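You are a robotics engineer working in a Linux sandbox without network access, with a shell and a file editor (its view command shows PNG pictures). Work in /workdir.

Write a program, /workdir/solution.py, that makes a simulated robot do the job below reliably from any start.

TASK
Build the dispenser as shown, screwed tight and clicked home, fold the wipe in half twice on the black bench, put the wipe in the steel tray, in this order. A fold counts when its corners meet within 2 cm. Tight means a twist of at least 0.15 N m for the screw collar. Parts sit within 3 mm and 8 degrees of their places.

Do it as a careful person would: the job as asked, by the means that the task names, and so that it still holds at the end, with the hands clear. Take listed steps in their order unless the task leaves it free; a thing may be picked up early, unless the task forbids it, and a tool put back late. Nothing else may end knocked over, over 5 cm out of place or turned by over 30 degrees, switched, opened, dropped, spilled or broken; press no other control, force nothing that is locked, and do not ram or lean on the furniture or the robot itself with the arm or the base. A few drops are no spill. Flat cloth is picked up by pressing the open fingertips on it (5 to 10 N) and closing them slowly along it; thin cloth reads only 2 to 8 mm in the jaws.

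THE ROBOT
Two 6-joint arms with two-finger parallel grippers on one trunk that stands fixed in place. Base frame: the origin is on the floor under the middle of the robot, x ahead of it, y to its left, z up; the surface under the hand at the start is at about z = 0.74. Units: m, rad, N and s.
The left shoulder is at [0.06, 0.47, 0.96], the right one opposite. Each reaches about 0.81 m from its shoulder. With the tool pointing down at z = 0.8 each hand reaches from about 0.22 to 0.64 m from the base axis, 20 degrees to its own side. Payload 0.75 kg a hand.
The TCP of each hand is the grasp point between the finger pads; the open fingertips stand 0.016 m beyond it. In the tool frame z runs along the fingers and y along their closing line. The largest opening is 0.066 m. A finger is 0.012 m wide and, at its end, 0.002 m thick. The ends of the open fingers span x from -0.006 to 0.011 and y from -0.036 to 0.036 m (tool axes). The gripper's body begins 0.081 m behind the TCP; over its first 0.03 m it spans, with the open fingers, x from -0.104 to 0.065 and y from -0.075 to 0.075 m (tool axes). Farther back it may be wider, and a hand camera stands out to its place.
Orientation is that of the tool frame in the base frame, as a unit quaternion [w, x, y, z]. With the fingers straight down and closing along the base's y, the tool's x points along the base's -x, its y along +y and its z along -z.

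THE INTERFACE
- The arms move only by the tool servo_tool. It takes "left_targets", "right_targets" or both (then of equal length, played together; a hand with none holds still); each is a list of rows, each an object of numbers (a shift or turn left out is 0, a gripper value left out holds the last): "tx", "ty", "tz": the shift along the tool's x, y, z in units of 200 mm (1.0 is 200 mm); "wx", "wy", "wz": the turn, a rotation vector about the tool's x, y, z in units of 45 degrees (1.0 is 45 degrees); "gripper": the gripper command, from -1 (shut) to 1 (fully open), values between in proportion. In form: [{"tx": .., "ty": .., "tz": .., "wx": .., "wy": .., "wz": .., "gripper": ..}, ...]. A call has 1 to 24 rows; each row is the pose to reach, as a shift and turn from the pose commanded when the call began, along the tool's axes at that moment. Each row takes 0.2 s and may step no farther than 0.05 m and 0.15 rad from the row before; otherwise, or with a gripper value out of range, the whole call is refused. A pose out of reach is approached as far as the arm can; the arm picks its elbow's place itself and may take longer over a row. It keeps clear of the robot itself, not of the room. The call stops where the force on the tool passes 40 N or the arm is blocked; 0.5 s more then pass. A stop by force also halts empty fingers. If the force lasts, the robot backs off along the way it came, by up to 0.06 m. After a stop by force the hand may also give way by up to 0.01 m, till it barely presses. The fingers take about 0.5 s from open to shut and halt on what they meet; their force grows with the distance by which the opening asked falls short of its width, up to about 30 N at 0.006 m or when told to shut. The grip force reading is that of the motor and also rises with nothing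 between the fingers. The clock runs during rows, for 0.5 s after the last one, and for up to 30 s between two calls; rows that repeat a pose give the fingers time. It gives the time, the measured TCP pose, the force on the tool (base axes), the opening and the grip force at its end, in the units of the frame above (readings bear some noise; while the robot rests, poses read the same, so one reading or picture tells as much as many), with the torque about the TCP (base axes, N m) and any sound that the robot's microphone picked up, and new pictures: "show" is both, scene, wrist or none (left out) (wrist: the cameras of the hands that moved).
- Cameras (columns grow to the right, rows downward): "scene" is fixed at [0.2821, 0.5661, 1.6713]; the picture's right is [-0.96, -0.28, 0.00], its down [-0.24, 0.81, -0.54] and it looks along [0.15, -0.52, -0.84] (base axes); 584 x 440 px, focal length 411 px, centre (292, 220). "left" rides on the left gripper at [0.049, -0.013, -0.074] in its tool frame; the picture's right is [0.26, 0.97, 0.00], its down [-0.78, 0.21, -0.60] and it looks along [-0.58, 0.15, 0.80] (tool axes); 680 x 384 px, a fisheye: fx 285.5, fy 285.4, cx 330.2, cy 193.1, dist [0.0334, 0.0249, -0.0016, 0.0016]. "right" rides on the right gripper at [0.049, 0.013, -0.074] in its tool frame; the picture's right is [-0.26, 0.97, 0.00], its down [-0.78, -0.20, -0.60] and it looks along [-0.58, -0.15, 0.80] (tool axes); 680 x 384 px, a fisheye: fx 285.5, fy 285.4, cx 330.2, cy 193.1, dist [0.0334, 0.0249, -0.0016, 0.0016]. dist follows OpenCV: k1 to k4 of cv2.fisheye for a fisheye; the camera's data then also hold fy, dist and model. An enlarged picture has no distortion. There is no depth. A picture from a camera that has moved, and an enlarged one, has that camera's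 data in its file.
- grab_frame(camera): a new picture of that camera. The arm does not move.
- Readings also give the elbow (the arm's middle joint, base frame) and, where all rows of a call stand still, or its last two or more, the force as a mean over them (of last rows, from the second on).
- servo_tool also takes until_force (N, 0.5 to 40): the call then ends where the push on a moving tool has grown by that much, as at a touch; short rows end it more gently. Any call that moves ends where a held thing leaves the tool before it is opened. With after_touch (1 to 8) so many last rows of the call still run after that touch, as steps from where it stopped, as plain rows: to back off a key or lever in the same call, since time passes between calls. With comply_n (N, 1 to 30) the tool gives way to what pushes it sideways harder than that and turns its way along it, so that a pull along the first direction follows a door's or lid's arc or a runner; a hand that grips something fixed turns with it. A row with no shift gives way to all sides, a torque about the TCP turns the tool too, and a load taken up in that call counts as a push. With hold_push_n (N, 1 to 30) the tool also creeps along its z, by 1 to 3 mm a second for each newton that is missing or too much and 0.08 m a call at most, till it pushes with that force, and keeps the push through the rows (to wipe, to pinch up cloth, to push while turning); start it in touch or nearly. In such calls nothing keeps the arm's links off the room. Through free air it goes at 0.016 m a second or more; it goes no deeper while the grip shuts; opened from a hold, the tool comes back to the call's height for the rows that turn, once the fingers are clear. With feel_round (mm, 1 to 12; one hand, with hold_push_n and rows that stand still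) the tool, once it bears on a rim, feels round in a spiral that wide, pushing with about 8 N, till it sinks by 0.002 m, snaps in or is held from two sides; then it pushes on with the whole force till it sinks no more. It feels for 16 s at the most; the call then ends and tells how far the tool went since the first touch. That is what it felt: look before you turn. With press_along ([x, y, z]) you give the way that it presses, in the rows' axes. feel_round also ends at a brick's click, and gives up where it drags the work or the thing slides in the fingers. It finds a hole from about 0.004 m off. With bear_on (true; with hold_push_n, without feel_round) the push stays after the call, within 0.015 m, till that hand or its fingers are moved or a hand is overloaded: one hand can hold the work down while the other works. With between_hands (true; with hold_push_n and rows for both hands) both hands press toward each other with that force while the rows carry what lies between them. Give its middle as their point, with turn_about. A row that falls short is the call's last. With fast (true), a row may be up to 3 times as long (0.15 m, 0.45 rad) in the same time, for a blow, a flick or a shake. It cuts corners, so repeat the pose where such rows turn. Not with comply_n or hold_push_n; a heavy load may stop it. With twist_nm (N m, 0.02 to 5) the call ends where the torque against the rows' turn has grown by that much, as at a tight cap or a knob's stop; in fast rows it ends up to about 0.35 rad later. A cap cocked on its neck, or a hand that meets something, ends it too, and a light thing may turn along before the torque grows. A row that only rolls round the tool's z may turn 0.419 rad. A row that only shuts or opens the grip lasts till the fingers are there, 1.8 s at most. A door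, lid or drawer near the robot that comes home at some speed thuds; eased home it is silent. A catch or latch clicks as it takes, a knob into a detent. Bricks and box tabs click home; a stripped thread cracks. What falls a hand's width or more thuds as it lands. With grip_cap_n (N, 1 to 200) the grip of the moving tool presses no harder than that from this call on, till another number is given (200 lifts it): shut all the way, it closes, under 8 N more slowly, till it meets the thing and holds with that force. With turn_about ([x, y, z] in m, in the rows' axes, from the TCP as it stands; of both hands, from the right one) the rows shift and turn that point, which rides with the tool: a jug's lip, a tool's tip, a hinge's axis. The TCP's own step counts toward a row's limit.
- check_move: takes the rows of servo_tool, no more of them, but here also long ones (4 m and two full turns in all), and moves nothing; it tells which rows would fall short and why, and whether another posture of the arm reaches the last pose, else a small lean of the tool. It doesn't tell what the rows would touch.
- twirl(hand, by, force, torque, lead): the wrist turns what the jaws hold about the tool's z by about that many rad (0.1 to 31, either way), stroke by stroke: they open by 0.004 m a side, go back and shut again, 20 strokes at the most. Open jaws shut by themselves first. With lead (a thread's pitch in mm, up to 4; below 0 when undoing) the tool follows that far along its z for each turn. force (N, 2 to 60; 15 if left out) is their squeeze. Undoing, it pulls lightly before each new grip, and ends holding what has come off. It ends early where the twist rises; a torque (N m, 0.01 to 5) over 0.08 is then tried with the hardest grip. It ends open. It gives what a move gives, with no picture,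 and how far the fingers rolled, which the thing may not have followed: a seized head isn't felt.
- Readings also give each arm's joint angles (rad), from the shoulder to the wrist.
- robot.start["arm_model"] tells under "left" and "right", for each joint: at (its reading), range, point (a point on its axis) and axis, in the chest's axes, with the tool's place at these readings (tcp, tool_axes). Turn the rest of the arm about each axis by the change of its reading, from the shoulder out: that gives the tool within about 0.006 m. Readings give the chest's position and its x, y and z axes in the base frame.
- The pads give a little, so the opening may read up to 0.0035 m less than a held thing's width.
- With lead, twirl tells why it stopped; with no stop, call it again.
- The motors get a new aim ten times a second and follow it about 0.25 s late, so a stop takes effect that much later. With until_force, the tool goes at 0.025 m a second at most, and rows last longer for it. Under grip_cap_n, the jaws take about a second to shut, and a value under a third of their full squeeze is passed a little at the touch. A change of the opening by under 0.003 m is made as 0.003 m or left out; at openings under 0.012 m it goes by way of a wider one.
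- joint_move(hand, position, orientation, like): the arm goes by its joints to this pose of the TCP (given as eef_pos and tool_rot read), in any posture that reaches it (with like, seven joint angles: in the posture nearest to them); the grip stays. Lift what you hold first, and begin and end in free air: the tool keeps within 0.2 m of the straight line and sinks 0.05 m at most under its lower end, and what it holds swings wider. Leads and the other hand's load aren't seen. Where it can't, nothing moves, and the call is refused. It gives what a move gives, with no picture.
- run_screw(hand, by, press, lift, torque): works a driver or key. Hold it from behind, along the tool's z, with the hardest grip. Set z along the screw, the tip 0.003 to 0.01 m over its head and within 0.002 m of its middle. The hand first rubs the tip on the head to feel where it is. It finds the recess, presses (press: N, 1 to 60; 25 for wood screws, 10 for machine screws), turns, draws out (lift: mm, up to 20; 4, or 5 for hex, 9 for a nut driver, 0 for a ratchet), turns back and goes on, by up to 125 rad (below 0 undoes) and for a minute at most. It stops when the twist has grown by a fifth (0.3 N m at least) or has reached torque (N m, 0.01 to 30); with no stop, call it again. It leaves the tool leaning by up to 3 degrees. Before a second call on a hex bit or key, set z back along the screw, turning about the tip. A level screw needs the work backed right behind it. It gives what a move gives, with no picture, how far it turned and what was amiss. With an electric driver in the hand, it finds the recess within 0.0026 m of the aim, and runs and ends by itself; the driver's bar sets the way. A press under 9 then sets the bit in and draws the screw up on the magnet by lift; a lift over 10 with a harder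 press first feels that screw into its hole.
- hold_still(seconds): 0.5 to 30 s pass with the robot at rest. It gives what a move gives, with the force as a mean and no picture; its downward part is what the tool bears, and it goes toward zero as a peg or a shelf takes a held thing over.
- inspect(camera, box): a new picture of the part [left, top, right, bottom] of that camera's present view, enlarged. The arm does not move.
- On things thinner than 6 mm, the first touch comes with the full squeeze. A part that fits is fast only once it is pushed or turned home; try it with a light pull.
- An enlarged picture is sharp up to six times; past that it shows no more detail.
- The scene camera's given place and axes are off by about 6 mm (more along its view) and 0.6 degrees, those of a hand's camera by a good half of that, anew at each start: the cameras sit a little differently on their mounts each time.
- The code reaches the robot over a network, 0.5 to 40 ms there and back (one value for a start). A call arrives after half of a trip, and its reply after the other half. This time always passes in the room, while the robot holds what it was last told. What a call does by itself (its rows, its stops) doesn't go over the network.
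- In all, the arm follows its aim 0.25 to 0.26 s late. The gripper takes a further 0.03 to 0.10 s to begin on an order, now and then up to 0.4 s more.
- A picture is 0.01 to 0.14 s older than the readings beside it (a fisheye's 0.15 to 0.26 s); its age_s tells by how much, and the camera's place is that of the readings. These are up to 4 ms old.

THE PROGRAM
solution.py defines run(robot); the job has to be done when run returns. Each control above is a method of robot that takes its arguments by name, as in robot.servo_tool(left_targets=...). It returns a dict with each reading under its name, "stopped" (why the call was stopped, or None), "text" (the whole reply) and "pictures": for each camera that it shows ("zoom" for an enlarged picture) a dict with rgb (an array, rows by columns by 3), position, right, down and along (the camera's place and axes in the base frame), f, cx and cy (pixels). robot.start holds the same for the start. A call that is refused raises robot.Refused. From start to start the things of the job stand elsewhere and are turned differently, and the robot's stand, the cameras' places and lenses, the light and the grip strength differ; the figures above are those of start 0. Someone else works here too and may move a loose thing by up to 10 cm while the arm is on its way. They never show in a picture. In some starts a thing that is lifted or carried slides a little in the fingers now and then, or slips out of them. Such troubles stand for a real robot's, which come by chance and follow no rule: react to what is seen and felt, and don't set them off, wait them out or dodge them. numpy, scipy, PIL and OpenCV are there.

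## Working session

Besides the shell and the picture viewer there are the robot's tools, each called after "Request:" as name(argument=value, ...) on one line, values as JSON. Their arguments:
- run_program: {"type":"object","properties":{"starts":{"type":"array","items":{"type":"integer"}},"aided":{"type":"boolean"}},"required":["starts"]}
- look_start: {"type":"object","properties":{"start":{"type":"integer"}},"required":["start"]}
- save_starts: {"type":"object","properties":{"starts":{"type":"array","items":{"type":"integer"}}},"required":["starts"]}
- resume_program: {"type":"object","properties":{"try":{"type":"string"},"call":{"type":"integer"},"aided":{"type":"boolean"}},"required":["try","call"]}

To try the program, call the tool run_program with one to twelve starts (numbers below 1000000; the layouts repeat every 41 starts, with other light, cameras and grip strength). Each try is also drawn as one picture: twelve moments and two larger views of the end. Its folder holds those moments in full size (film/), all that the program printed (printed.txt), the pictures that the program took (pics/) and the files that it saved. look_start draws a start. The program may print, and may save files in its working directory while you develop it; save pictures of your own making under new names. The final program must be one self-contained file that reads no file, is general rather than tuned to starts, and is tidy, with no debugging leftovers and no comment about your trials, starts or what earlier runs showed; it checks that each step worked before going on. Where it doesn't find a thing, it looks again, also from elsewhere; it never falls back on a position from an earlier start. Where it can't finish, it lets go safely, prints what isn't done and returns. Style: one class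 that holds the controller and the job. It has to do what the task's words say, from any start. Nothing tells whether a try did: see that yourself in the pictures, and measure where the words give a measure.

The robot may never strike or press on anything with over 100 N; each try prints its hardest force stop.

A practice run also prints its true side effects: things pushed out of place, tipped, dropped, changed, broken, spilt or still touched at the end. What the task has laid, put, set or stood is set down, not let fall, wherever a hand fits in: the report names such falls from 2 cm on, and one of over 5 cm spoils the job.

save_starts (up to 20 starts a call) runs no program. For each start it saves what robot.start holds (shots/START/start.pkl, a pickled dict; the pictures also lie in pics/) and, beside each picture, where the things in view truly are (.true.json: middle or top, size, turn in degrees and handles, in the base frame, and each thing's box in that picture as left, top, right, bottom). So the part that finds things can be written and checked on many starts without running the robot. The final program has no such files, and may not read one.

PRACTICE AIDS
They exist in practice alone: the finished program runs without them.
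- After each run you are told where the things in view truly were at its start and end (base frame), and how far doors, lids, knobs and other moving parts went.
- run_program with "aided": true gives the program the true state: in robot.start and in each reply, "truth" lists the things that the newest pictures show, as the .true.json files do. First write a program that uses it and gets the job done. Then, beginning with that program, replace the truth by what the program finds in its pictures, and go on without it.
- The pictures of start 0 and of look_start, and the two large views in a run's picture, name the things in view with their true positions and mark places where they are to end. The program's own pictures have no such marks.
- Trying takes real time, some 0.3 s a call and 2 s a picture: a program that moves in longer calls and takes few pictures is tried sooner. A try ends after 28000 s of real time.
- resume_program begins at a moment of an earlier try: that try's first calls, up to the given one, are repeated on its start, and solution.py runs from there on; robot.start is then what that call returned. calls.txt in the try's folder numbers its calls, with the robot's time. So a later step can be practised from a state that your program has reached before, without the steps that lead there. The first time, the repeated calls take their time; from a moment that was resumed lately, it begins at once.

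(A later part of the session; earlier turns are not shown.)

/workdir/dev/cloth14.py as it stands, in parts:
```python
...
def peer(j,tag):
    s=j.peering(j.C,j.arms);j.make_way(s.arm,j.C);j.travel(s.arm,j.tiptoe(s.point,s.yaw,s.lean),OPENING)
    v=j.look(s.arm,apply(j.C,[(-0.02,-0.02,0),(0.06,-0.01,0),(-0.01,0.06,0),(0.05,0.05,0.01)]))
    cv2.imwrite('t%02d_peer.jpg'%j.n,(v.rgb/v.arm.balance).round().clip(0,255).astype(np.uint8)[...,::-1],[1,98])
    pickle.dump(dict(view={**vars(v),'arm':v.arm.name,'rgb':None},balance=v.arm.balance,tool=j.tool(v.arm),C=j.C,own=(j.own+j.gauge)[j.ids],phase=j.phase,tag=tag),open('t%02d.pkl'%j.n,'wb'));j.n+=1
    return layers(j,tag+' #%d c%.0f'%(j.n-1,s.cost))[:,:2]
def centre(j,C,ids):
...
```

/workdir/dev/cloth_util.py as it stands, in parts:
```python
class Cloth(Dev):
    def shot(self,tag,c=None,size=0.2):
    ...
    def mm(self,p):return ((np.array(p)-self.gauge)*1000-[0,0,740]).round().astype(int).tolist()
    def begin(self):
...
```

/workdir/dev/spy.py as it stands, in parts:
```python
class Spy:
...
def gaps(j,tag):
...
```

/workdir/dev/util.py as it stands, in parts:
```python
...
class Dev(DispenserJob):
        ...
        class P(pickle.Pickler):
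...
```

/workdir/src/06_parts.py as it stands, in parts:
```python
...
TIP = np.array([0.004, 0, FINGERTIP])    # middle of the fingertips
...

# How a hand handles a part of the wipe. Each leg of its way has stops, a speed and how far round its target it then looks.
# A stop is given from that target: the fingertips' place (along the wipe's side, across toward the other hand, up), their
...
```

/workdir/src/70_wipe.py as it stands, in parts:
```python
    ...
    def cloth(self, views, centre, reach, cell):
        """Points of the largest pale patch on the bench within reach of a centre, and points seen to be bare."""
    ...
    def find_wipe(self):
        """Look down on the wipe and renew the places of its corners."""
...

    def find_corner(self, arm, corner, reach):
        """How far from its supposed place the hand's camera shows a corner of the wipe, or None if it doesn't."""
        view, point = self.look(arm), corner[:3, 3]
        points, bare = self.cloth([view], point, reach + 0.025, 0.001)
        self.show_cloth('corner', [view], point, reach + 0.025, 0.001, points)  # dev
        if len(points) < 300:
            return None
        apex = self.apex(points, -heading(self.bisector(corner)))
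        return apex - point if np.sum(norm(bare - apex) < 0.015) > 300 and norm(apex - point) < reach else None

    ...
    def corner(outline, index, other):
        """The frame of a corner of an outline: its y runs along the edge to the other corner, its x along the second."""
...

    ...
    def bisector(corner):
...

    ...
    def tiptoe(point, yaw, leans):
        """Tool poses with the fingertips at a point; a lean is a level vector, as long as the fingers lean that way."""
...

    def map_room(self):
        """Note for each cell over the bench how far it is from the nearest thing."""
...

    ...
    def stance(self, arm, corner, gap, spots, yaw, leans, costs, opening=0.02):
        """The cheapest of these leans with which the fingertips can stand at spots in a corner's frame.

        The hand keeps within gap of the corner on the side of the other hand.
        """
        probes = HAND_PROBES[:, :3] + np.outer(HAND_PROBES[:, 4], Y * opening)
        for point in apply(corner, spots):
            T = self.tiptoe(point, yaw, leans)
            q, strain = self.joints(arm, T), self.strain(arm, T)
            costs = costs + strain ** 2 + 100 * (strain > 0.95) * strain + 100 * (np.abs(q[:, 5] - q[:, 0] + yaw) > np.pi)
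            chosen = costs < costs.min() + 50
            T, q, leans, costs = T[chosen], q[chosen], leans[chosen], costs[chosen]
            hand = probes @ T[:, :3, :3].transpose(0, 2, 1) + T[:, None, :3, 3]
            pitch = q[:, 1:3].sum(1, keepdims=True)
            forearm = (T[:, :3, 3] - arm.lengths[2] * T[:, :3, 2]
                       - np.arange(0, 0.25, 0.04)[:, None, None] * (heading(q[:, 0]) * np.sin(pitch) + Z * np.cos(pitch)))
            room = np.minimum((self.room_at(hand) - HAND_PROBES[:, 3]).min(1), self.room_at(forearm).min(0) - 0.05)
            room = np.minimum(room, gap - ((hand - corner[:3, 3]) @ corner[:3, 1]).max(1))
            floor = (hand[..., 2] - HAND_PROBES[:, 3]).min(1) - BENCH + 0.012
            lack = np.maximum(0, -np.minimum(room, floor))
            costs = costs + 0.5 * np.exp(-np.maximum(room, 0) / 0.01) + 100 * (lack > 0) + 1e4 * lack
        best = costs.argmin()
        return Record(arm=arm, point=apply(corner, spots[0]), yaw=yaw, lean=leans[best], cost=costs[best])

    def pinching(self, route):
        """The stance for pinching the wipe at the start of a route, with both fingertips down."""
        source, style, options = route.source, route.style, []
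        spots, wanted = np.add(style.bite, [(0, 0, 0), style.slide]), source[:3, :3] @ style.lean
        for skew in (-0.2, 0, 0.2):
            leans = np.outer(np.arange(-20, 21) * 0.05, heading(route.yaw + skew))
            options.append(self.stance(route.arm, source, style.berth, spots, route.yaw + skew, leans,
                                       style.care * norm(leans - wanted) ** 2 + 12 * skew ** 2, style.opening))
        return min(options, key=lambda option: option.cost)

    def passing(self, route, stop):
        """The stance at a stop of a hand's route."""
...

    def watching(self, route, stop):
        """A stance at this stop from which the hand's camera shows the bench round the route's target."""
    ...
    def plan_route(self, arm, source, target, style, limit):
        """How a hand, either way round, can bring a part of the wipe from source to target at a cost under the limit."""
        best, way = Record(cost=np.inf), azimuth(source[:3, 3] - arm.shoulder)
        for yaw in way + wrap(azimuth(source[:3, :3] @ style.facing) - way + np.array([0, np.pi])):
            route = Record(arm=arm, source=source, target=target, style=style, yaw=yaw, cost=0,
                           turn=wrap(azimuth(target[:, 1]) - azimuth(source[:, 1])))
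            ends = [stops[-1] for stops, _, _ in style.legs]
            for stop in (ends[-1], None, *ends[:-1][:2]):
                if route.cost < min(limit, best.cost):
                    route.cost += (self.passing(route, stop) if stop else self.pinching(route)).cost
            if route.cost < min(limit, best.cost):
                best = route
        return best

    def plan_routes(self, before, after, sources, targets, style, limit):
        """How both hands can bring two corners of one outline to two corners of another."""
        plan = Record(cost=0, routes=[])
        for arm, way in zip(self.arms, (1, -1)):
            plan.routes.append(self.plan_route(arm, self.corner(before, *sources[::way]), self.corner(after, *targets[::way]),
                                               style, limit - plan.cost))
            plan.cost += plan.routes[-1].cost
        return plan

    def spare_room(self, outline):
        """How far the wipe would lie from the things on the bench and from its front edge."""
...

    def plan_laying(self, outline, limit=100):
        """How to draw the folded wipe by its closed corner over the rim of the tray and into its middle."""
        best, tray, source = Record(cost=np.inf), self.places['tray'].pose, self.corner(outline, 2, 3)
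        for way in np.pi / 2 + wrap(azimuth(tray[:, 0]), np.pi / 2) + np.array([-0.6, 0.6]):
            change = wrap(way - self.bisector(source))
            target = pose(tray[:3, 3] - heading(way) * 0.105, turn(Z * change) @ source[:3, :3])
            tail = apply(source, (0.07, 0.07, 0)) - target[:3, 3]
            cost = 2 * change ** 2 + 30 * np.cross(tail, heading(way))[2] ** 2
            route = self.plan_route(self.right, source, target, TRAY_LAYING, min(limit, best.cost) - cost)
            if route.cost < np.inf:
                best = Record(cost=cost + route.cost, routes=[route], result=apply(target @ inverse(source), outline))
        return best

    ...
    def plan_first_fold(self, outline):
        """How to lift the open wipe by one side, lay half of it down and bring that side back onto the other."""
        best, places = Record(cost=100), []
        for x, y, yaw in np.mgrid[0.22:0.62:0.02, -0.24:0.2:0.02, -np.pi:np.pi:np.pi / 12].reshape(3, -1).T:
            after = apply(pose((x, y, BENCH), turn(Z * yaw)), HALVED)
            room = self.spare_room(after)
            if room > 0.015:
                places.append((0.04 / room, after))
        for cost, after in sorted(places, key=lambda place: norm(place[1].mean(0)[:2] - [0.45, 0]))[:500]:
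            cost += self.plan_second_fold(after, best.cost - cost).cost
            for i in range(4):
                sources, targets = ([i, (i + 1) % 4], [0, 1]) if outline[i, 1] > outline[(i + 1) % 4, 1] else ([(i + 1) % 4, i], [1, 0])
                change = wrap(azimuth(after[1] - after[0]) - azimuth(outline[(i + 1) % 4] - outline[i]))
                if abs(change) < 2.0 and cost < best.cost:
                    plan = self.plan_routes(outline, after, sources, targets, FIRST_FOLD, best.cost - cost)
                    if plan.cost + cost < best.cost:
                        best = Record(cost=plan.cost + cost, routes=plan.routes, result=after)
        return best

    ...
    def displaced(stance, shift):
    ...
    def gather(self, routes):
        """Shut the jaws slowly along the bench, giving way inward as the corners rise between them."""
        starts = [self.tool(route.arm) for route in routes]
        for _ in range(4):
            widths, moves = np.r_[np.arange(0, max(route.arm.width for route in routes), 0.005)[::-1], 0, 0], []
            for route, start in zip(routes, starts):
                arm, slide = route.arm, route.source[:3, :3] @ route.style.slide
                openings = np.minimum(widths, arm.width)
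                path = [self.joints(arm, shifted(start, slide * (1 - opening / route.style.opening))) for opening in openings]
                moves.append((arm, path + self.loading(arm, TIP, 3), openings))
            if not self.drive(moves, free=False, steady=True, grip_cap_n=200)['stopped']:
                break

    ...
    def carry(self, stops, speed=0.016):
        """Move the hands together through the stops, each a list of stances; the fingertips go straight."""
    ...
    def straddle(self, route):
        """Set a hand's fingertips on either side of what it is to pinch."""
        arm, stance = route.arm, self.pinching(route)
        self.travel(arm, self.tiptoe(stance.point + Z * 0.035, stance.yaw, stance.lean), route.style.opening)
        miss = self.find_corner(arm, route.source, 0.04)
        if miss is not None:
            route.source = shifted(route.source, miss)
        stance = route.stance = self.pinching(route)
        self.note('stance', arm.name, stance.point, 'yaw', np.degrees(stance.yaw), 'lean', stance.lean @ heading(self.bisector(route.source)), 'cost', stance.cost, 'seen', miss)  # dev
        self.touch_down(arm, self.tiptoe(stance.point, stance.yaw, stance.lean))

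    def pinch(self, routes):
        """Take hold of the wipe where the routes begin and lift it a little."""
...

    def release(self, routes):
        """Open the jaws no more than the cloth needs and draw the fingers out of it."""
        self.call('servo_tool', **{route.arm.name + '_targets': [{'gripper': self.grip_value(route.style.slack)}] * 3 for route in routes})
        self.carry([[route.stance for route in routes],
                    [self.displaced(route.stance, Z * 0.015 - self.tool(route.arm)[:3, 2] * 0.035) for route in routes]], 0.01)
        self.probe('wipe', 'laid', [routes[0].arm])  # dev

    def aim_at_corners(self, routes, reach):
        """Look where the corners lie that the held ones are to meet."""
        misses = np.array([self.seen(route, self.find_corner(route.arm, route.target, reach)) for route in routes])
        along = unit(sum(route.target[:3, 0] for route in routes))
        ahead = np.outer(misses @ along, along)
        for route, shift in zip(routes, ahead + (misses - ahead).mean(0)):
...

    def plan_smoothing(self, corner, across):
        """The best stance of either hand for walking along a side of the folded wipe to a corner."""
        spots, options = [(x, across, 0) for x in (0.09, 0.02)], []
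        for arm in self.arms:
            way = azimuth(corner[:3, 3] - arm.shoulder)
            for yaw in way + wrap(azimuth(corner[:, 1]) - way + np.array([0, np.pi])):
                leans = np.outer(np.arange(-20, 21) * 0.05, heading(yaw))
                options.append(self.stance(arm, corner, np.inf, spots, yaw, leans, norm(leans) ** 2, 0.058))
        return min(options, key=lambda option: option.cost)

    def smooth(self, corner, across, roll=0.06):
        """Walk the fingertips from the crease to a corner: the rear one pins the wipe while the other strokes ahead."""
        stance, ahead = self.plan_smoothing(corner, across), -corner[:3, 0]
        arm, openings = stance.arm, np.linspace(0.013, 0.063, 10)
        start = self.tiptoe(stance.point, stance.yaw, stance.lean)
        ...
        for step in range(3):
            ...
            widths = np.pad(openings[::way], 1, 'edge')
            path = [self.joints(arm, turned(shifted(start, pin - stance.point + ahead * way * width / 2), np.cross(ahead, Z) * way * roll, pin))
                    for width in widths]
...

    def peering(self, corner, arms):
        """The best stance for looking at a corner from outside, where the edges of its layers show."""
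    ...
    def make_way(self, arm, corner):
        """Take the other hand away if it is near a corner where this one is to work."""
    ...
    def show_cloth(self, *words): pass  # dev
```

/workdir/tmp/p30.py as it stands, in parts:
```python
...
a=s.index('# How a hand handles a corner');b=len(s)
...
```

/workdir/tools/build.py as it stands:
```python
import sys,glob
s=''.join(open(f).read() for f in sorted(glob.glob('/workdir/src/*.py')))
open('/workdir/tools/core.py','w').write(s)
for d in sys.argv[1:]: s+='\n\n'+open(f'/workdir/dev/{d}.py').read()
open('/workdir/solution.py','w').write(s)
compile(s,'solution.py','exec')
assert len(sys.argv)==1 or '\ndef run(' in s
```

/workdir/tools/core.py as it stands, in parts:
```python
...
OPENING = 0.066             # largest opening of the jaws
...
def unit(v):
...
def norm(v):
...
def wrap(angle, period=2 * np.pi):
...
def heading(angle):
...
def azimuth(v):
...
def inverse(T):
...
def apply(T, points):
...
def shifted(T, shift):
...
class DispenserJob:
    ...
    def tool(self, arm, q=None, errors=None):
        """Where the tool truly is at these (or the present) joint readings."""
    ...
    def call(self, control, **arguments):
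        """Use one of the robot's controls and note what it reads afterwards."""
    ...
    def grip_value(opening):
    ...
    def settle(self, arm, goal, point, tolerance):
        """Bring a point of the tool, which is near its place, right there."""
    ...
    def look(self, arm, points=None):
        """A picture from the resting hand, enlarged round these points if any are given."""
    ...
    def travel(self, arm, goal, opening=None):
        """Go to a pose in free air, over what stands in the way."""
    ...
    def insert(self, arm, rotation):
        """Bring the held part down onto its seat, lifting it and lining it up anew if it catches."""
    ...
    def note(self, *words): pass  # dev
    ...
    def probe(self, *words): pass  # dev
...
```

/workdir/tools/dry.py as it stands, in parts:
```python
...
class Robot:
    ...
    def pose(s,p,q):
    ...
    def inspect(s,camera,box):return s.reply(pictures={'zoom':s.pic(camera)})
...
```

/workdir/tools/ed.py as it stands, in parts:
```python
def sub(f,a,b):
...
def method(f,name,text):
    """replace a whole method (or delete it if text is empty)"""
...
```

```bash
cd /workdir && cp src/70_wipe.py tmp/70_wipe_twohand.py && cp tmp/70_wipe_032.py src/70_wipe.py && cp tmp/06_parts_032.py src/06_parts.py && cat tools/ed.py && cat src/00_head.py src/10_class.py src/50_plan.py && sed -n 182,190p src/70_wipe.py
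```

```text
def sub(f,a,b):
    f='/workdir/'+f;s=open(f).read();assert s.count(a)==1,(f,a,s.count(a));open(f,'w').write(s.replace(a,b))
def method(f,name,text):
    """replace a whole method (or delete it if text is empty)"""
    import re
    f='/workdir/'+f;s=open(f).read()
    m=re.search(r'(    @staticmethod\n)?    def %s\(.*?(?=\n    def |\n    @|\n    # -----|\Z)'%name,s,re.S);assert m,name
    t=text.strip('\n')
    open(f,'w').write(s[:m.start()]+t+'\n'+s[m.end():] if t else s[:m.start()-1]+s[m.end():])
"""Build the alcohol dispenser, fold the wipe twice and lay it in the steel tray.

Poses are 4 x 4 matrices in the base frame; units are m, rad and N.
"""
from types import SimpleNamespace as Record

import cv2
import numpy as np
from scipy import ndimage
from scipy.spatial import ConvexHull, cKDTree
from scipy.spatial.transform import Rotation

X, Y, Z = np.eye(3)
BENCH = 0.74                # height of the bench top
FINGERTIP = 0.016           # how far the fingertips stand beyond the TCP
OPENING = 0.066             # largest opening of the jaws
PARTS_AREA = (0.50, 0.27), (0.31, 0.37)     # middle and half sizes of where things are looked for
WIPE_AREA = (0.48, -0.08), (0.20, 0.28)
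TRAY_AREA = (0.48, -0.38), (0.20, 0.24)
LEAFLET_AREA = (0.82, 0.15), (0.16, 0.30)
STATIONS = {    # where the hands look from: x, y, z, yaw, lean and the azimuth of the lean
    'left': [(0.36, 0.24, 0.98, 0.0, 0.2, 3.1), (0.42, 0.12, 0.97, 0.9, 0.3, -1.6), (0.52, 0.32, 0.96, 1.3, 0.35, -0.3),
             (0.55, 0.46, 0.97, 0.1, 0.2, 3.1), (0.34, 0.50, 0.97, -0.4, 0.35, 2.8), (0.33, 0.35, 0.96, -1.6, 0.25, 1.6),
             (0.56, 0.33, 0.95, -2.1, 0.35, 0.3), (0.47, 0.13, 0.98, -0.6, 0.1, -0.6), (0.44, 0.38, 0.98, 0.0, 0.1, 3.1)],
    'right': [(0.42, -0.35, 0.98, -0.9, 0.2, 2.2), (0.42, -0.42, 0.98, 0.6, 0.25, -2.2),
              (0.52, -0.22, 0.97, 1.7, 0.3, -0.5), (0.36, -0.12, 1.0, 1.2, 0.25, -2.4),
              (0.40, -0.06, 1.0, 0.0, 0.15, 2.5), (0.50, -0.05, 0.96, -1.2, 0.35, 1.2)]}
ROW_KEYS = ('tx', 'ty', 'tz', 'wx', 'wy', 'wz')


def unit(v):
    v = np.asarray(v, float)
    return v / np.maximum(np.linalg.norm(v, axis=-1, keepdims=True), 1e-12)


def norm(v):
    return np.linalg.norm(v, axis=-1)


def wrap(angle, period=2 * np.pi):
    return (angle + period / 2) % period - period / 2


def heading(angle):
    return np.stack([np.cos(angle), np.sin(angle), 0.0 * angle], axis=-1)


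def azimuth(v):
    return np.arctan2(v[..., 1], v[..., 0])


def turn(vector):
    """Rotation matrix of a rotation vector."""
    return cv2.Rodrigues(np.asarray(vector, float))[0]


def turn_vector(matrix):
    return Rotation.from_matrix(matrix).as_rotvec()


def angle_between(A, B):
    return np.arccos(np.clip((np.sum(A[:3, :3] * B[:3, :3]) - 1) / 2, -1, 1))


def pose(position=(0, 0, 0), rotation=np.eye(3)):
    T = np.eye(4)
    T[:3, :3], T[:3, 3] = rotation, position
    return T


def inverse(T):
    return pose(-T[:3, :3].T @ T[:3, 3], T[:3, :3].T)


def apply(T, points):
    return np.asarray(points) @ T[:3, :3].T + T[:3, 3]


def shifted(T, shift):
    moved = T.copy()
    moved[..., :3, 3] += shift
    return moved


def turned(T, vector, centre=None):
    """The pose turned by a rotation vector (base axes) about a point, by default its own origin."""
    centre = T[:3, 3] if centre is None else centre
    R = turn(vector)
    return pose(centre + R @ (T[:3, 3] - centre), R @ T[:3, :3])


def offset(A, B, point=(0, 0, 0)):
    """How far a point that rides with a pose shifts, and how far the pose turns, from A to B."""
    return np.r_[apply(B, point) - apply(A, point), turn_vector(B[:3, :3] @ A[:3, :3].T)]


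def swing(a, b):
    """Shortest rotation vector that takes direction a to direction b."""
    axis = np.cross(a, b)
    return unit(axis) * np.arctan2(norm(axis), np.dot(a, b))


def downward(yaw, lean=0.0, toward=0.0):
    """Tool axes with the fingers down, turned by yaw, the fingers then leant toward an azimuth."""
    return turn(np.cross(heading(toward), Z) * lean) @ turn(Z * yaw) @ np.diag([-1.0, 1.0, -1.0])


# What may be wrong with an arm's readings, as standard deviations: joint zeros, place of the shoulder,
# place and turn of the camera on the hand.
ARM_ERRORS = np.array([0.012, 0.008, 0.008, 0.05, 0.04, 0.055] + [0.007] * 3 + [0.004] * 3 + [0.006] * 3)
STIFFNESS = np.array([43, 265, 227, 10, 37, 10.4])     # of the joints, N m per rad


class Unfinished(Exception):
    """A step of the job can't be done."""


class Mishap(Exception):
    """Something has gone wrong that another attempt may put right."""


class DispenserJob:
    """The controller and the job."""

    def __init__(self, robot):
        self.robot = robot
        self.left, self.right = self.arms = [self.describe_arm(name) for name in ('left', 'right')]
        self.places = {}        # where each thing that isn't in a hand stands
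        self.sightings = []     # what the cameras have seen of these places
        self.missing = {}       # where things that have gone astray were last
        self.built = []         # the parts that are in their places
        self.ground = None      # outline of the part of the bench where they stood
        self.sounds = ''        # what the microphone has picked up during the present step

    @staticmethod
    def given_pose(picture):
        axes = np.array([picture['right'], picture['down'], picture['along']]).T
        return pose(picture['position'], Rotation.from_matrix(axes).as_matrix())


    # ------------------------------------------------------------------ keeping clear

    def obstacles(self, *spared):
        """Points on all that stands on the bench, but for the named things."""
        return np.vstack([ROBOT_STAND] + [apply(T, form.skin) for form, T in self.others(*spared) if form.bodies])

    @staticmethod
    def hand_points(T, opening):
        return apply(T, np.vstack([PALM_SKIN] + [(FINGER_SKIN + Y * opening / 2) * [1, side, 1] for side in (1, -1)]))

    def clearance(self, arm, T, opening, cloud, held=None):
        """Least room between the points and the arm at this pose, with what it holds; the palm keeps 8 mm more."""
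        local = apply(inverse(T), cloud)
        local = local[norm(local + Z * 0.07) < 0.21]
        beside = local[norm(local + Z * 0.03) < 0.11]
        beside[:, 1] = np.abs(beside[:, 1]) - opening / 2
        tests = [(planes, local, 0.008) for planes in PALM_FACES] + [(planes, beside, 0) for planes in FINGER_FACES]
        rooms = [(points @ planes[:, :3].T + planes[:, 3]).max(1).min() - more for planes, points, more in tests if len(points)]
        if held and len(local):
            inside, corners = apply(inverse(held.pose), local), held.form.corners
            rooms.append(np.maximum(corners.min(0) - inside, inside - corners.max(0)).max(1).min())
            rooms.append(apply(T @ held.pose, corners)[:, 2].min() - BENCH)
        q = self.joints(arm, T)
        forearm = -heading(q[0]) * np.sin(q[1] + q[2]) - Z * np.cos(q[1] + q[2])
        high = cloud[cloud[:, 2] > BENCH + 0.06] - apply(T, -Z * arm.lengths[2])
        rooms.append(norm(high - np.outer(np.clip(high @ forearm, 0, arm.lengths[1]), forearm)).min() - 0.045)
        return min(0.04, apply(T, np.vstack(PALM))[:, 2].min() - BENCH - 0.006, *rooms)

    def travel(self, arm, goal, opening=None):
        """Go to a pose in free air, over what stands in the way."""
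        self.anchor(arm)
        other = self.left if arm is self.right else self.right
        start, cloud = self.tool(arm), np.vstack([self.obstacles(), self.hand_points(self.tool(other), other.width)])
        width = arm.width if opening is None else max(arm.width, opening)
        wanted = min(0.02, *[self.clearance(arm, T, width, cloud, arm.held) - 0.003 for T in (start, goal)])
        top = max(start[2, 3], goal[2, 3])
        detours = [[]] + [[shifted(T, Z * (top + rise - T[2, 3]) - X * back * (T[0, 3] > 0.45)) for T in (start, goal)]
                          for rise, back in ((0, 0), (0.04, 0), (0.08, 0), (0.04, 0.06), (0.12, 0), (0.12, 0.08))]
        best = (-np.inf, None)
        for detour in detours:
            stops = [start] + [T for T in detour if min(norm((T - end)[:3, 3]) for end in (start, goal)) > 0.004] + [goal]
            path = np.vstack([self.line(arm, b, a) for a, b in zip(stops, stops[1:])])
            poses = [self.tool(arm, q) for q in path]
            room = min(self.clearance(arm, T, width, cloud, arm.held) - 0.05 * max(0, self.strain(arm, T) - 1.2) for T in poses)
            if room > best[0]:
                best = (room, path)
            if room >= wanted:
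                break
        return self.drive([(arm, best[1], opening)], relax=True)

    def effort(self, arm, T, opening, cloud, rise):
        """Cost of coming down to a pose from so far above it; infinite if the arm can't or would hit something."""
        above = shifted(T, Z * rise)
        strain = max(self.strain(arm, T), self.strain(arm, above))
        if strain >= 1:
            return np.inf
        room = min(self.clearance(arm, shifted(T, Z * up), opening, cloud) for up in {0, min(0.012, rise), rise})
        return np.inf if room < 0.0005 else 2 * strain ** 2 + 0.005 / room

    # ------------------------------------------------------------------ choosing grasps

    @staticmethod
    def grasp(height, roll, pitch):
        """The tool's pose in a part's frame: across its diameter at a height, pitched away from its axis."""
        R = turn(Z * roll) @ turn(Y * pitch) @ downward(0)
        return pose(Z * height - R @ PAD, R)

    @staticmethod
    def off_bench(T, opening):
        """The pose, raised if the fingertips would come too near the bench."""
        tips = apply(T, block((-1, 9), (-500 * opening - 2, 500 * opening + 2), (16,)))
        return shifted(T, Z * max(0, BENCH + 0.003 - tips[:, 2].min()))

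    def plan_transfer(self, arm, name, grip, source, targets, rise, upright):
        """The best way to take a part from its pose to one of the target poses, or None.

        upright tells how much it matters that the tool stays near the part's axis.
        """
        height, span = grip
        opening, cloud = min(OPENING, span + 0.015), self.obstacles(name)
        level = azimuth(source[2, :3]) if abs(source[2, 2]) < 0.98 else azimuth(source[:3, :3].T @ (source[:3, 3] - arm.shoulder))
        options = []
        for pitch in np.radians(np.arange(-150, 151, 10)):
            end_on = 0.8 * np.exp(-((pitch - 0.5) / 0.22) ** 2)     # seen along its axis, a part's tilt doesn't show
            for roll in level + np.arange(24) * np.pi / 12:
                T = self.off_bench(source @ self.grasp(height, roll, pitch), opening)
                if T[2, 2] < -0.6 and self.strain(arm, T) < 1:
                    twist = abs(self.joints(arm, T)[5] - arm.q[5])
                    cost = upright * pitch ** 2 + end_on + np.arccos(-T[2, 2]) ** 2 + 3 * T[2, 1] ** 2 + 0.04 * twist
                    options.append((cost, roll, pitch, T))
        best, ends = Record(cost=np.inf), {}
        for cost, roll, pitch, T in sorted(options, key=lambda option: option[0]):
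            if cost < best.cost:
                cost += self.effort(arm, T, opening, cloud, 0.05)
            if cost >= best.cost:
                continue
            key = (roll if name == 'bottle' else 0.0, pitch)
            if key not in ends:
                poses = [target @ self.grasp(height, *key) for target in targets]
                ends[key] = [(self.effort(arm, end, opening, cloud, rise), end) for end in poses if end[2, 2] < -0.3]
            for effort, end in ends[key]:
                total = cost + effort + 0.04 * np.abs(self.joints(arm, end) - self.joints(arm, T))[3:].sum()
                if total < best.cost:
                    best = Record(cost=total, start=T, end=end, pitch=pitch, point=Z * height, span=span, opening=opening)
        return best if best.cost < np.inf else None
            cost = 2 * change ** 2 + 30 * np.cross(tail, heading(way))[2] ** 2
            route = self.plan_route(self.right, source, target, TRAY_LAYING, min(limit, best.cost) - cost)
            if route.cost < np.inf:
                best = Record(cost=cost + route.cost, routes=[route], result=apply(target @ inverse(source), outline))
        return best

    def plan_second_fold(self, outline, limit=100):
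        """How to turn one end of the halved wipe over onto the other; corners 0 and 1 are those of its open side."""
        best = Record(cost=np.inf)
```

```bash
cd /workdir && cat > tmp/p1.py <<'EOF'
import sys;sys.path.insert(0,'tools')
from ed import *
f='src/06_parts.py';s=open(f).read();i=s.index('# How a hand handles a part of the wipe')
s=s[:i]+'''# How a hand handles a corner of the wipe. Each leg of its way has stops, a speed and how far round its target it then
# looks. A stop is given from that target: the fingertips' place (along the wipe's side, across toward the other hand, up),
# their swivel, their lean (along, across) and how much that lean matters.
FIRST_FOLD = Record(
    gap=0.13, opening=0.052, bite=0.011, slide=0.011, lean=0, care=2, slack=0.018, drift=0.01, exit=[(0, 0, 0.045)],
    legs=[([(-0.038, 0.015, 0.325, 0.8, 0, 0, 1)], 0.02, 0), ([(0.152, 0.015, 0.125, 0.8, 0, 0, 1)], 0.044, 0),
          ([(0.12, 0.015, 0.1, 0.6, 0, 0, 1), (0.078, 0.015, 0.066, 0.4, 0, 0, 1)], 0.02, 0.045),
          ([(0.042, 0.014, 0.04, 0.1, 0, 0, 1), (0.012, 0.012, 0.009, 0, 0, 0, 2)], 0.012, 0)])
TURNING_OVER = [Record(
    gap=0.053, opening=OPENING, bite=0.014, slide=0.012, lean=0.6, care=3, slack=0.024, drift=-0.012, exit=[(-0.015, -0.015, 0.04)],
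    legs=[([(0.28, 0.016, 0.045, 0, 0, 0.6, 2)], 0.02, 0),
          ([(0.215, 0.016, 0.08, 0.15, 0, 0.7, 2), (0.17, 0.016, 0.08, 0.35, 0.2, 0.7, 2)], 0.02, 0.06),
          ([(0.125, 0.016 + aside / 2, 0.066, 0.55, 0.4, 0.7, 1), (0.09, 0.016 + aside, 0.042, 0.65, 0.55, 0.6, 1),
            (0.065, 0.016 + aside, 0.02, 0.7, 0.6, 0.6, 3)], 0.014, 0)]) for aside in (-0.045, 0.045)]
MATCHING = Record(
    gap=0.075, opening=0.06, bite=0.012, slide=0.011, lean=0, care=2, slack=0.018, drift=0.01, exit=[(0, 0, 0.045)],
    legs=[([(0.06, 0.016, 0.045, 0, 0, 0.2, 1)], 0.012, 0.04), ([(0.012, 0.012, 0.011, 0, 0, 0, 2)], 0.01, 0)])
LOWERING = Record(
    gap=0.04, slack=0.024, drift=-0.012, exit=[(-0.015, -0.015, 0.04)],
    legs=[([(0.08, 0.016, 0.045, 0.7, 0.55, 0.6, 1)], 0.012, 0.04), ([(0.04, 0.016, 0.02, 0.7, 0.6, 0.6, 3)], 0.01, 0)])
TRAY_LAYING = Record(
    gap=np.inf, opening=OPENING, bite=0.012, slide=0.01, lean=0, care=2, slack=0.024, drift=0, exit=[(0, 0, 0.05)],
    legs=[([(0.19, 0.19, 0.045, 0, 0, 0, 1)], 0.014, 0),
          ([(0.11, 0.11, 0.045, 0, 0, 0, 1), (0.05, 0.05, 0.03, 0, 0, 0, 1), (0.015, 0.015, 0.014, 0, 0, 0, 2)], 0.014, 0)])
HAUL = 0.09                     # how far the halved wipe is drawn back before its end is turned over
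EAR = pose((0.028, -0.05, 0))   # where the open corner of that end first lands, from the corner that it is to meet

'''
open(f,'w').write(s)
f='src/70_wipe.py'
for m in('crease','astride','stroke'):method(f,m,'')
sub(f,"gap - ((hand - corner[:3, 3]) @ corner[:3, 1])","gap - ((hand - point) @ corner[:3, 1])")
sub(f,"within gap of the corner on","within gap of the fingertips on")
sub(f,"spots, wanted = np.add(style.bite, [(0, 0, 0), style.slide]), source[:3, :3] @ style.lean","spots, wanted = np.outer([style.bite, style.bite + style.slide], X + Y), source[:3, :3] @ (X + Y) * style.lean")
sub(f,"azimuth(source[:3, :3] @ style.facing)","self.bisector(source)")
sub(f,"route.source[:3, :3] @ route.style.slide","route.source[:3, :3] @ (X + Y) * route.style.slide")
method(f,'plan_routes','''
    def plan_routes(self, before, after, sources, targets, styles, limit):
        """How both hands can bring two corners of one outline to two corners of another."""
        plan = Record(cost=0, routes=[])
        for arm, way, style in zip(self.arms, (1, -1), styles):
            plan.routes.append(self.plan_route(arm, self.corner(before, *sources[::way]), self.corner(after, *targets[::way]),
                                               style, limit - plan.cost))
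            plan.cost += plan.routes[-1].cost
        return plan
''')
method(f,'plan_second_fold','''
    def plan_second_fold(self, outline, limit=100):
        """How to turn one end of the halved wipe over onto the other; corners 0 and 1 are those of its open side."""
        best = Record(cost=np.inf)
        for end in ([0, 3], [1, 2]):
            sources = sorted(end, key=lambda i: -outline[i, 1])
            targets = [i ^ 1 for i in sources]
            after = outline + unit(outline[sources[0]] - outline[targets[0]]) * HAUL
            after[sources] = (after[sources] + after[targets]) / 2
            room = self.spare_room(after)
            if room < 0.008:
                continue
            result, bound = after[sorted(targets) + end[::-1]], min(limit, best.cost)
            cost = 0.02 / room + self.plan_laying(result, bound).cost
            plan = self.plan_routes(outline, after, sources, targets, [TURNING_OVER[i // 2] for i in sources], bound - cost)
            if plan.cost == np.inf:
                continue
            first, second = routes = plan.routes if sources == end else plan.routes[::-1]
            cost += plan.cost + self.passing(Record(**{**vars(second), 'style': LOWERING}), LOWERING.legs[-1][0][-1]).cost
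            cost += self.plan_route(first.arm, first.target @ EAR, first.target, MATCHING, bound - cost).cost
            if cost < bound:
                cost += self.plan_smoothing([first.arm], first.target @ EAR, MATCHING.gap).cost
            if cost < bound:
                best = Record(cost=cost, routes=routes, result=result)
        return best
''')
sub(f,"targets, FIRST_FOLD, best.cost","targets, [FIRST_FOLD] * 2, best.cost")
method(f,'follow','''
    def follow(self, routes, leg):
        """Move the hands through a leg of their routes; if they are to look then, their cameras end on the targets."""
        ways = []
        for route in routes:
            (*stops, last), speed, reach = route.style.legs[leg]
            ways.append([route.stance] + [self.passing(route, stop) for stop in stops])
            route.stance = self.watching(route, last) if reach else self.passing(route, last)
            ways[-1].append(route.stance)
        self.note('stances', *[[(round(s.cost, 1), round(np.degrees(s.yaw)), *(np.linalg.solve(r.target[:3, :3], s.lean)[:2] * 100).round().astype(int).tolist()) for s in way[1:]] for r, way in zip(routes, ways)])  # dev
        self.carry(list(zip(*ways)), speed)
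        self.probe('wipe', 'leg')  # dev
        if reach:
            self.aim_at_corners(routes, reach)
''')
method(f,'release','''
    def release(self, routes):
        """Open the jaws no more than the cloth needs and draw the fingers out of it."""
        for stance in (route.stance for route in routes):
            self.settle(stance.arm, self.tiptoe(stance.point, stance.yaw, stance.lean), TIP, 0.002)
        self.routes = routes  # dev
        self.probe('wipe', 'down')  # dev
        self.call('servo_tool', **{route.arm.name + '_targets': [{'gripper': self.grip_value(route.style.slack)}] * 3 for route in routes})
        for route in routes:
            self.carry([[self.displaced(route.stance, route.target[:3, :3] @ shift)] for shift in [0 * Z] + route.style.exit], 0.01)
        self.probe('wipe', 'laid', [routes[0].arm])  # dev
''')
method(f,'bring','''
    def bring(self, routes):
        """Pinch the wipe and follow the planned routes."""
        self.routes = routes  # dev
        self.pinch(routes)
        for leg in range(len(routes[0].style.legs)):
            self.follow(routes, leg)

    def fold_again(self, routes):
        """Turn the end over so that its open corner lands beside the wipe, take that corner anew and lay it on its mate.

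        A hand can't turn over with what it holds, so this corner lies flat only in the second grip.
        """
        first, second = routes
        self.bring(routes)
        self.release([first])
        self.smooth([first.arm], first.target @ EAR, MATCHING.gap)
        self.probe('wipe', 'ear')  # dev
        first, second.style = self.plan_route(first.arm, first.target @ EAR, first.target, MATCHING, np.inf), LOWERING
        self.routes = [first]  # dev
        self.pinch([first])
        self.routes = [first, second]  # dev
        for leg in range(len(MATCHING.legs)):
            self.follow([first, second], leg)
        self.release([second])
        self.release([first])
''')
method(f,'plan_smoothing','''
    def plan_smoothing(self, arms, corner, gap=np.inf):
        """The best stance of one of these hands for walking along a side of the folded wipe to a corner."""
        spots, options = [(x, 0.02, 0) for x in (0.09, 0.02)], []
        for arm in arms:
            way = azimuth(corner[:3, 3] - arm.shoulder)
            for yaw in way + wrap(azimuth(corner[:, 1]) - way + np.array([0, np.pi])):
                leans = np.outer(np.arange(-20, 21) * 0.05, heading(yaw))
                options.append(self.stance(arm, corner, gap, spots, yaw, leans, norm(leans) ** 2, 0.058))
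        return min(options, key=lambda option: option.cost)
''')
sub(f,"def smooth(self, corner, across, roll=0.06):","def smooth(self, arms, corner, gap=np.inf):")
sub(f,"self.plan_smoothing(corner, across), -corner","self.plan_smoothing(arms, corner, gap), -corner")
sub(f,"way * roll, pin","way * 0.08, pin")
sub(f,'''    def find_corner(self, arm, corner, reach):''','''    def find_corner(self, arm, corner, reach):''')
sub(f,'''        if len(points) < 300:
            return None
        apex =''','''        if len(points) < 300:
            return None
        apex =''')
sub(f,"miss = self.find_corner(arm, route.source, 0.04)","miss = self.seen_source(route, self.find_corner(arm, route.source, 0.04))")
EOF
python tmp/p1.py && cat > dev/plan1.py <<'EOF'
def main(j,robot):
    j.begin();j.map_room();t=time.time();p=j.plan_first_fold(j.wipe)
    if p.cost>=100:print(j.layout,'no plan',round(time.time()-t));return
    q=j.plan_second_fold(p.result);a,b=q.routes;m=j.plan_route(a.arm,a.target@EAR,a.target,MATCHING,1e9)
    f=lambda P:(P[:,:2]*1000).round().astype(int).tolist()
    print(j.layout,round(time.time()-t),'s',round(p.cost,1),a.arm.name,[round(float(r.cost),1) for r in p.routes+q.routes+[m]],f(p.result[:2]),f(q.result))
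EOF
export OMP_NUM_THREADS=1 OPENBLAS_NUM_THREADS=1; python tools/build.py cache util cloth_util plan1 && (for s in 0 3 5 9 18 7 8 10 16 4 15 2 1 11 12 14 19 47; do echo $s; done | timeout 570 xargs -P2 -n1 python tools/dry.py)
```

```text
0 34 s 14.7 left [3.6, 0.3, 1.5, 3.3, 0.6] [[571, 116], [309, -36]] [[493, 71], [566, -55], [435, -131], [362, -5]]
3 37 s 14.5 left [3.1, 0.3, 1.5, 3.3, 0.5] [[571, 116], [309, -36]] [[493, 71], [566, -55], [435, -131], [362, -5]]
5 35 s 15.2 left [2.4, 0.4, 1.7, 3.5, 0.4] [[571, 136], [309, -16]] [[493, 91], [566, -35], [435, -111], [362, 15]]
9 33 s 14.7 left [2.5, 0.5, 1.4, 3.8, 0.4] [[571, 156], [309, 4]] [[493, 111], [566, -15], [435, -91], [362, 35]]
18 32 s 14.7 left [2.8, 0.5, 1.4, 3.2, 0.5] [[571, 136], [309, -16]] [[493, 91], [566, -35], [435, -111], [362, 15]]
7 36 s 14.4 left [3.0, 0.3, 1.5, 3.2, 0.5] [[571, 116], [309, -36]] [[493, 71], [566, -55], [435, -131], [362, -5]]
8 38 s 17.1 left [4.4, 1.3, 1.4, 3.2, 0.4] [[571, 136], [309, -16]] [[493, 91], [566, -35], [435, -111], [362, 15]]
10 35 s 14.1 left [2.8, 0.4, 1.4, 3.1, 0.4] [[571, 136], [309, -16]] [[493, 91], [566, -35], [435, -111], [362, 15]]
16 35 s 14.2 left [3.1, 0.3, 1.5, 3.3, 0.5] [[571, 116], [309, -36]] [[493, 71], [566, -55], [435, -131], [362, -5]]
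4 36 s 13.6 left [3.3, 0.3, 1.5, 2.9, 0.5] [[571, 116], [309, -36]] [[493, 71], [566, -55], [435, -131], [362, -5]]
15 36 s 14.9 left [3.3, 0.6, 1.5, 3.5, 0.6] [[571, 116], [309, -36]] [[493, 71], [566, -55], [435, -131], [362, -5]]
2 38 s 17.3 left [3.4, 0.5, 1.1, 3.8, 0.5] [[591, 136], [329, -16]] [[513, 91], [586, -35], [455, -111], [382, 15]]
1 41 s 26.8 right [0.6, 2.1, 1.9, 3.3, 0.4] [[309, -24], [571, -176]] [[493, -131], [566, -5], [435, 71], [362, -55]]
11 no plan 44
12 no plan 39
14 43 s 24.2 right [2.1, 3.9, 2.7, 3.9, 0.4] [[308, -140], [611, -140]] [[522, -140], [522, 5], [370, 5], [370, -140]]
19 37 s 17.2 left [3.4, 0.6, 1.1, 3.7, 0.5] [[591, 136], [329, -16]] [[513, 91], [586, -35], [455, -111], [382, 15]]Traceback (most recent call last):
  File "/workdir/tools/dry.py", line 49, in <module>
    g['run'](Robot(int(sys.argv[1])))
             ~~~~~^^^^^^^^^^^^^^^^^^
  File "/workdir/tools/dry.py", line 7, in __init__
    s.start=pickle.load(open(f'/workdir/shots/{n}/start.pkl','rb'));s.st={k:v for k,v in s.start.items() if k!='pictures'}
                        ~~~~^^^^^^^^^^^^^^^^^^^^^^^^^^^^^^^^^^^^^^
FileNotFoundError: [Errno 2] No such file or directory: '/workdir/shots/47/start.pkl'
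```

```bash
cd /workdir && cat > tmp/p2.py <<'EOF'
import sys;sys.path.insert(0,'tools')
from ed import *
f='src/70_wipe.py'
method(f,'find_corner','''
    def find_corner(self, arm, corner, reach, depth=np.inf):
        """How far from its supposed place the hand's camera shows a corner of the wipe, or None if it doesn't.

        What lies more than depth across from that place doesn't count.
        """
        view, point = self.look(arm), corner[:3, 3]
        points, bare = self.cloth([view], point, reach + 0.025, 0.001)
        points = points[(points - point) @ corner[:3, 1] < depth]
        self.show_cloth('corner', [view], point, reach + 0.025, 0.001, points)  # dev
        if len(points) < 300:
            return None
        apex = self.apex(points, -heading(self.bisector(corner)))
        return apex - point if np.sum(norm(bare - apex) < 0.015) > 300 and norm(apex - point) < reach else None
''')
sub(f,"self.find_corner(arm, route.source, 0.04))","self.find_corner(arm, route.source, 0.04, 0.038 if route.style is MATCHING else np.inf))")
EOF
python tmp/p2.py; cat > dev/cloth15.py <<'EOF'
LIST=[0,3,5,9,18,7,8,10,16,4,15,2]
def fmt(P):return ' '.join('('+' '.join(str(int(round(v))) for v in p*1000)+')' for p in P)
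def truth(j):
    j.robot.inspect(camera='scene',box=[0.,0.,584.,440.]);j.calls+=1
def layers(j,tag):
    P=apply(inverse(j.C),(j.own+j.gauge)[j.ids]);j.note('STACK',j.phase,tag,fmt(np.vstack([P[0],P[1:]-P[0]])),'max',round(1000*norm(P[:,None]-P).max()),'ring',round(1000*norm(P-np.roll(P,1,0)).max()));return P
base_probe=Cloth.probe
def probe2(j,name,tag,arms=()):
    if tag=='ear':j.shot(tag,j.wc,0.14);layers(j,tag)
    elif tag=='leg' or tag=='held':pass
    else:
        base_probe(j,name,tag,arms)
        if j.phase==2 and tag in('down','laid'):layers(j,tag+j.routes[0].arm.name[0])
Cloth.probe=probe2
def seen_source(j,route,miss):
    if route.style is not MATCHING:return miss
    R=route.source[:3,:3];d=((j.own+j.gauge)[j.ids[2:]]-route.source[:3,3])*[1,1,0];t=R@(d@R).min(0)
    j.note('EAR vision',None if miss is None else (miss@R)[:2],'truth',*(d@R)[:,:2])
    return miss if miss is not None and norm(miss-t)<0.012 else t
Cloth.seen_source=seen_source
def peer(j,tag):
    s=j.peering(j.C,j.arms);j.make_way(s.arm,j.C);j.travel(s.arm,j.tiptoe(s.point,s.yaw,s.lean),OPENING)
    v=j.look(s.arm,apply(j.C,[(-0.02,-0.02,0),(0.06,-0.01,0),(-0.01,0.06,0),(0.05,0.05,0.01)]))
    cv2.imwrite('t%02d_peer.jpg'%j.n,(v.rgb/v.arm.balance).round().clip(0,255).astype(np.uint8)[...,::-1],[1,98])
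    pickle.dump(dict(view={**vars(v),'arm':v.arm.name,'rgb':None},balance=v.arm.balance,tool=j.tool(v.arm),C=j.C,own=(j.own+j.gauge)[j.ids],phase=j.phase,tag=tag),open('t%02d.pkl'%j.n,'wb'));j.n+=1
    return layers(j,tag+' #%d c%.0f'%(j.n-1,s.cost))[:,:2]
def centre(j,C,ids):
    j.ids=ids;j.C=shifted(C,((j.own+j.gauge)[ids[0]]-C[:3,3])*[1,1,0])
def main(j,robot):
    L,R=j.arms;j.robot=Spy(robot,j);j.begin();k=LIST.index(j.layout);j.map_room()
    for style,v in((FIRST_FOLD,k%2),(MATCHING,k//2%2)):
        if v:style.slack=0.02;style.exit=[(-0.016,-0.016,0.002),(-0.02,-0.02,0.045)]
    j.phase=1;p=j.plan_first_fold(j.wipe);j.note('PLAN',p.cost,j.mm(p.result))
    a,b=[int(np.argmin(norm(j.own-r.source[:3,3]))) for r in p.routes];order=[(2*a-b)%4,a,b,(2*b-a)%4]
    j.bring(p.routes);j.release(p.routes);j.wipe=p.result
    for r,ids in zip(p.routes,(order[:2],order[:1:-1])):centre(j,r.target,ids);layers(j,'laid'+r.arm.name[0])
    j.phase=2;j.find_wipe();gaps(j,'fold1');j.note('OUTLINE',j.mm(j.wipe))
    p=j.plan_second_fold(j.wipe,1500);j.note('PLAN',p.cost)
    order=order if min(norm(j.own[b]-r.source[:3,3]) for r in p.routes)<0.1 else order[::-1]
    j.ids=order;j.C=p.routes[0].target
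    j.fold_again(p.routes);j.wipe=p.result
    M=p.routes[1].target;j.make_way(j.plan_smoothing(j.arms,M).arm,M);j.smooth(j.arms,M);centre(j,j.C,order);peer(j,'smooth')
    j.phase=3;j.find_wipe();gaps(j,'fold2');j.note('OUTLINE',j.mm(j.wipe));centre(j,j.corner(j.wipe,0,1),order);layers(j,'before')
    p=j.plan_laying(j.wipe,600);j.note('PLAN',p.cost);j.bring(p.routes);j.release(p.routes);j.wipe=p.result
    centre(j,shifted(j.corner(j.wipe,0,1),Z*0.004),order);peer(j,'tray')
    gaps(j,'end')
EOF
export OMP_NUM_THREADS=1 OPENBLAS_NUM_THREADS=1; python tools/build.py cache util cloth_util spy cloth15 && (python tools/dry.py 0 & python tools/dry.py 9; wait); cut -c1-220 tmp/dry/0/log.txt | grep -v "WIPE\|settle\|touch\|AT \|TIPS" | tail -60; tail -3 tmp/dry/9/log.txt | cut -c1-200
```

```text
1 0s anchor [-1.8  9.9  6.3  3.5  1.  -0.4]
3 4s anchor [-2.  10.3  1.7 -1.4  3.6 -1.5]
4 6s GAUGE [ 1.9  2.  -0. ]
4 6s PLAN 14.7140 ((569 114 0) (307 -38 0) (379 -163 0) (642 -12 0))
7 10s stance left [0.317 0.116 0.74 ] yaw -47.4029 lean 0.0500 cost 0.0570 seen None
16 22s stance right [ 0.308 -0.163  0.74 ] yaw 42.4355 lean 0.0000 cost 0.0755 seen None
25 36s stances ((0.5000 -151 60 15)) ((0.1000 30 -15 30))
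27 42s stances ((2.0000 -151 105 0)) ((0.1000 30 0 15))
28 44s stances ((1.5000 -140 90 0) (2.0000 -163 75 0)) ((0.1000 19 0 15) (0.7000 42 0 15))
31 47s SEEN left vision None truth [ 23.1 -32.5   1. ]
33 48s SEEN right vision None truth
33 48s stances ((1.2000 -111 60 0) (158.9000 -105 45 -15)) ((0.0000 -10 0 15) (0.0000 -16 0 0))
41 60s STACK 1 laidl (0 0 1) (-166 254 0) max 303 ring 303
41 60s STACK 1 laidr (0 0 1) (-167 -253 0) max 304 ring 304
52 76s GAPS fold1 (302 433 304 303 425 303)
52 76s OUTLINE ((569 114 0) (307 -38 0) (379 -163 0) (642 -12 0))
52 76s PLAN 9.9970
55 81s stance left [ 0.347 -0.058  0.74 ] yaw -15.0000 lean 0.6500 cost 0.7217 seen [ 19.  -16.9   0. ]
64 95s stance right [ 0.386 -0.142  0.74 ] yaw -93.5408 lean 0.4900 cost 1.4300 seen None
72 108s stances ((0.5000 -15 30 45)) ((0.0000 -105 0 60))
73 110s stances ((0.2000 -6 -15 55) (0.4000 -12 -25 55)) ((0.0000 -114 0 70) (2.3000 -91 -10 70))
76 115s SEEN left vision None truth
78 115s SEEN right vision [ 39.6 -14.1] truth
78 115s stances ((0.0000 17 55 70) (0.0000 22 40 60) (0.2000 25 45 60)) ((0.0000 -137 25 70) (0.3000 -142 10 75) (1.2000 -145 15 60))
81 122s STACK 2 downl (-123 23 1) (254 -166 0) (415 89 0) (162 256 0) max 433 ring 304
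84 125s STACK 2 laidl (-123 23 1) (254 -166 0) (415 89 0) (162 256 0) max 433 ring 304
84 125s smooth left 0.8324 [ 0.2   -0.346 -0.   ]
92 140s walk 0 [ 93.2  18.  -51.5] [ 30.4  17.9 -46.4] [-0.5  1.  -0.7]
93 143s walk 1 [ 44.7  15.4 -58.9] [ 31.7  15.3 -60.1] [-0.5  1.  -0.7]
94 147s walk 2 [ 43.8  15.  -68.8] [-19.   15.3 -63.7] [-0.5  1.  -0.7]
96 148s STACK 2 ear (-123 23 1) (254 -166 0) (415 89 0) (162 256 0) max 433 ring 304
99 151s EAR vision None truth [264.8 155.3] [0.011 0.322]
99 151s stance left [ 0.511 -0.063  0.74 ] yaw 75.0000 lean 0.2000 cost 432.5694 seen [  67.8 -140.2    0. ]
114 185s stances ((1.9000 109 0 20)) ((2.8000 -111 -5 60))
117 188s SEEN left vision None truth
119 189s SEEN right vision [ -4.4 -35.9] truth
119 189s stances ((0.4000 75 -15 30)) ((1.7000 -145 0 60))
122 193s STACK 2 downr (-123 23 1) (254 -166 0) (415 89 0) (162 256 0) max 433 ring 304
125 196s STACK 2 laidr (-123 23 1) (254 -166 0) (415 89 0) (162 256 0) max 433 ring 304
127 197s STACK 2 downl (-123 23 1) (254 -166 0) (415 89 0) (162 256 0) max 433 ring 304
130 200s STACK 2 laidl (-123 23 1) (254 -166 0) (415 89 0) (162 256 0) max 433 ring 304
131 204s smooth right 108.3951 [-150.   259.8    0. ]
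140 226s walk 0 [ 99.2  16.7 -60.1] [ 36.4  16.9 -55.8] [-0.1 -0.5 -0.3]
141 229s walk 1 [ 50.2  15.8 -68.7] [ 37.3  15.8 -69.9] [-0.1 -0.5 -0.3]
142 232s walk 2 [ 50.3  15.4 -79.8] [-12.5  15.7 -75.6] [-0.1 -0.5 -0.3]
149 250s STACK 2 smooth #22 c2 (0 0 1) (254 -166 0) (415 89 0) (162 256 0) max 433 ring 304
161 267s GAPS fold2 (302 433 304 303 425 303)
161 267s OUTLINE ((491 69 0) (564 -57 0) (433 -133 0) (360 -7 0))
161 267s STACK 3 before (0 0 1) (254 -166 0) (415 89 0) (162 256 0) max 433 ring 304
161 267s PLAN 1.2141
164 271s stance right [ 0.439 -0.114  0.74 ] yaw 75.0000 lean 0.1000 cost 0.0288 seen None
172 284s stances ((0.1000 56 15 0))
173 288s stances ((0.0000 56 0 0) (0.0000 56 0 0) (0.0000 56 0 0))
183 304s STACK 3 tray #28 c2 (0 0 -3) (294 -74 0) (363 221 0) (69 295 0) max 433 ring 304
184 304s GAPS end (302 433 304 303 425 303)
177 283s STACK 3 tray #28 c2 (0 0 -3) (291 -87 0) (210 -378 0) (-82 -291 0) max 433 ring 305
178 283s WIPE end ((303 209 1) (277 -92 1) (579 -124 1) (606 177 1)) 0.7410 1.0000 {} #29
178 283s GAPS end (302 433 304 305 425 302)
```

```bash
cd /workdir && python - <<'EOF'
import sys;sys.path.insert(0,'tools')
from ed import *
sub('dev/cloth15.py',"M=p.routes[1].target;j.make_way(j.plan_smoothing(j.arms,M).arm,M);j.smooth(j.arms,M);centre","M=p.routes[1].target;s=j.plan_smoothing(j.arms,M);j.note('PLAN smooth',s.arm.name,s.cost)\n    if s.cost<130:j.make_way(s.arm,M);j.smooth(j.arms,M)\n    centre")
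EOF
python tools/build.py cache util cloth_util spy cloth15 && python -c "import ast;ast.parse(open('solution.py').read())"
```

```text
(no output)
```

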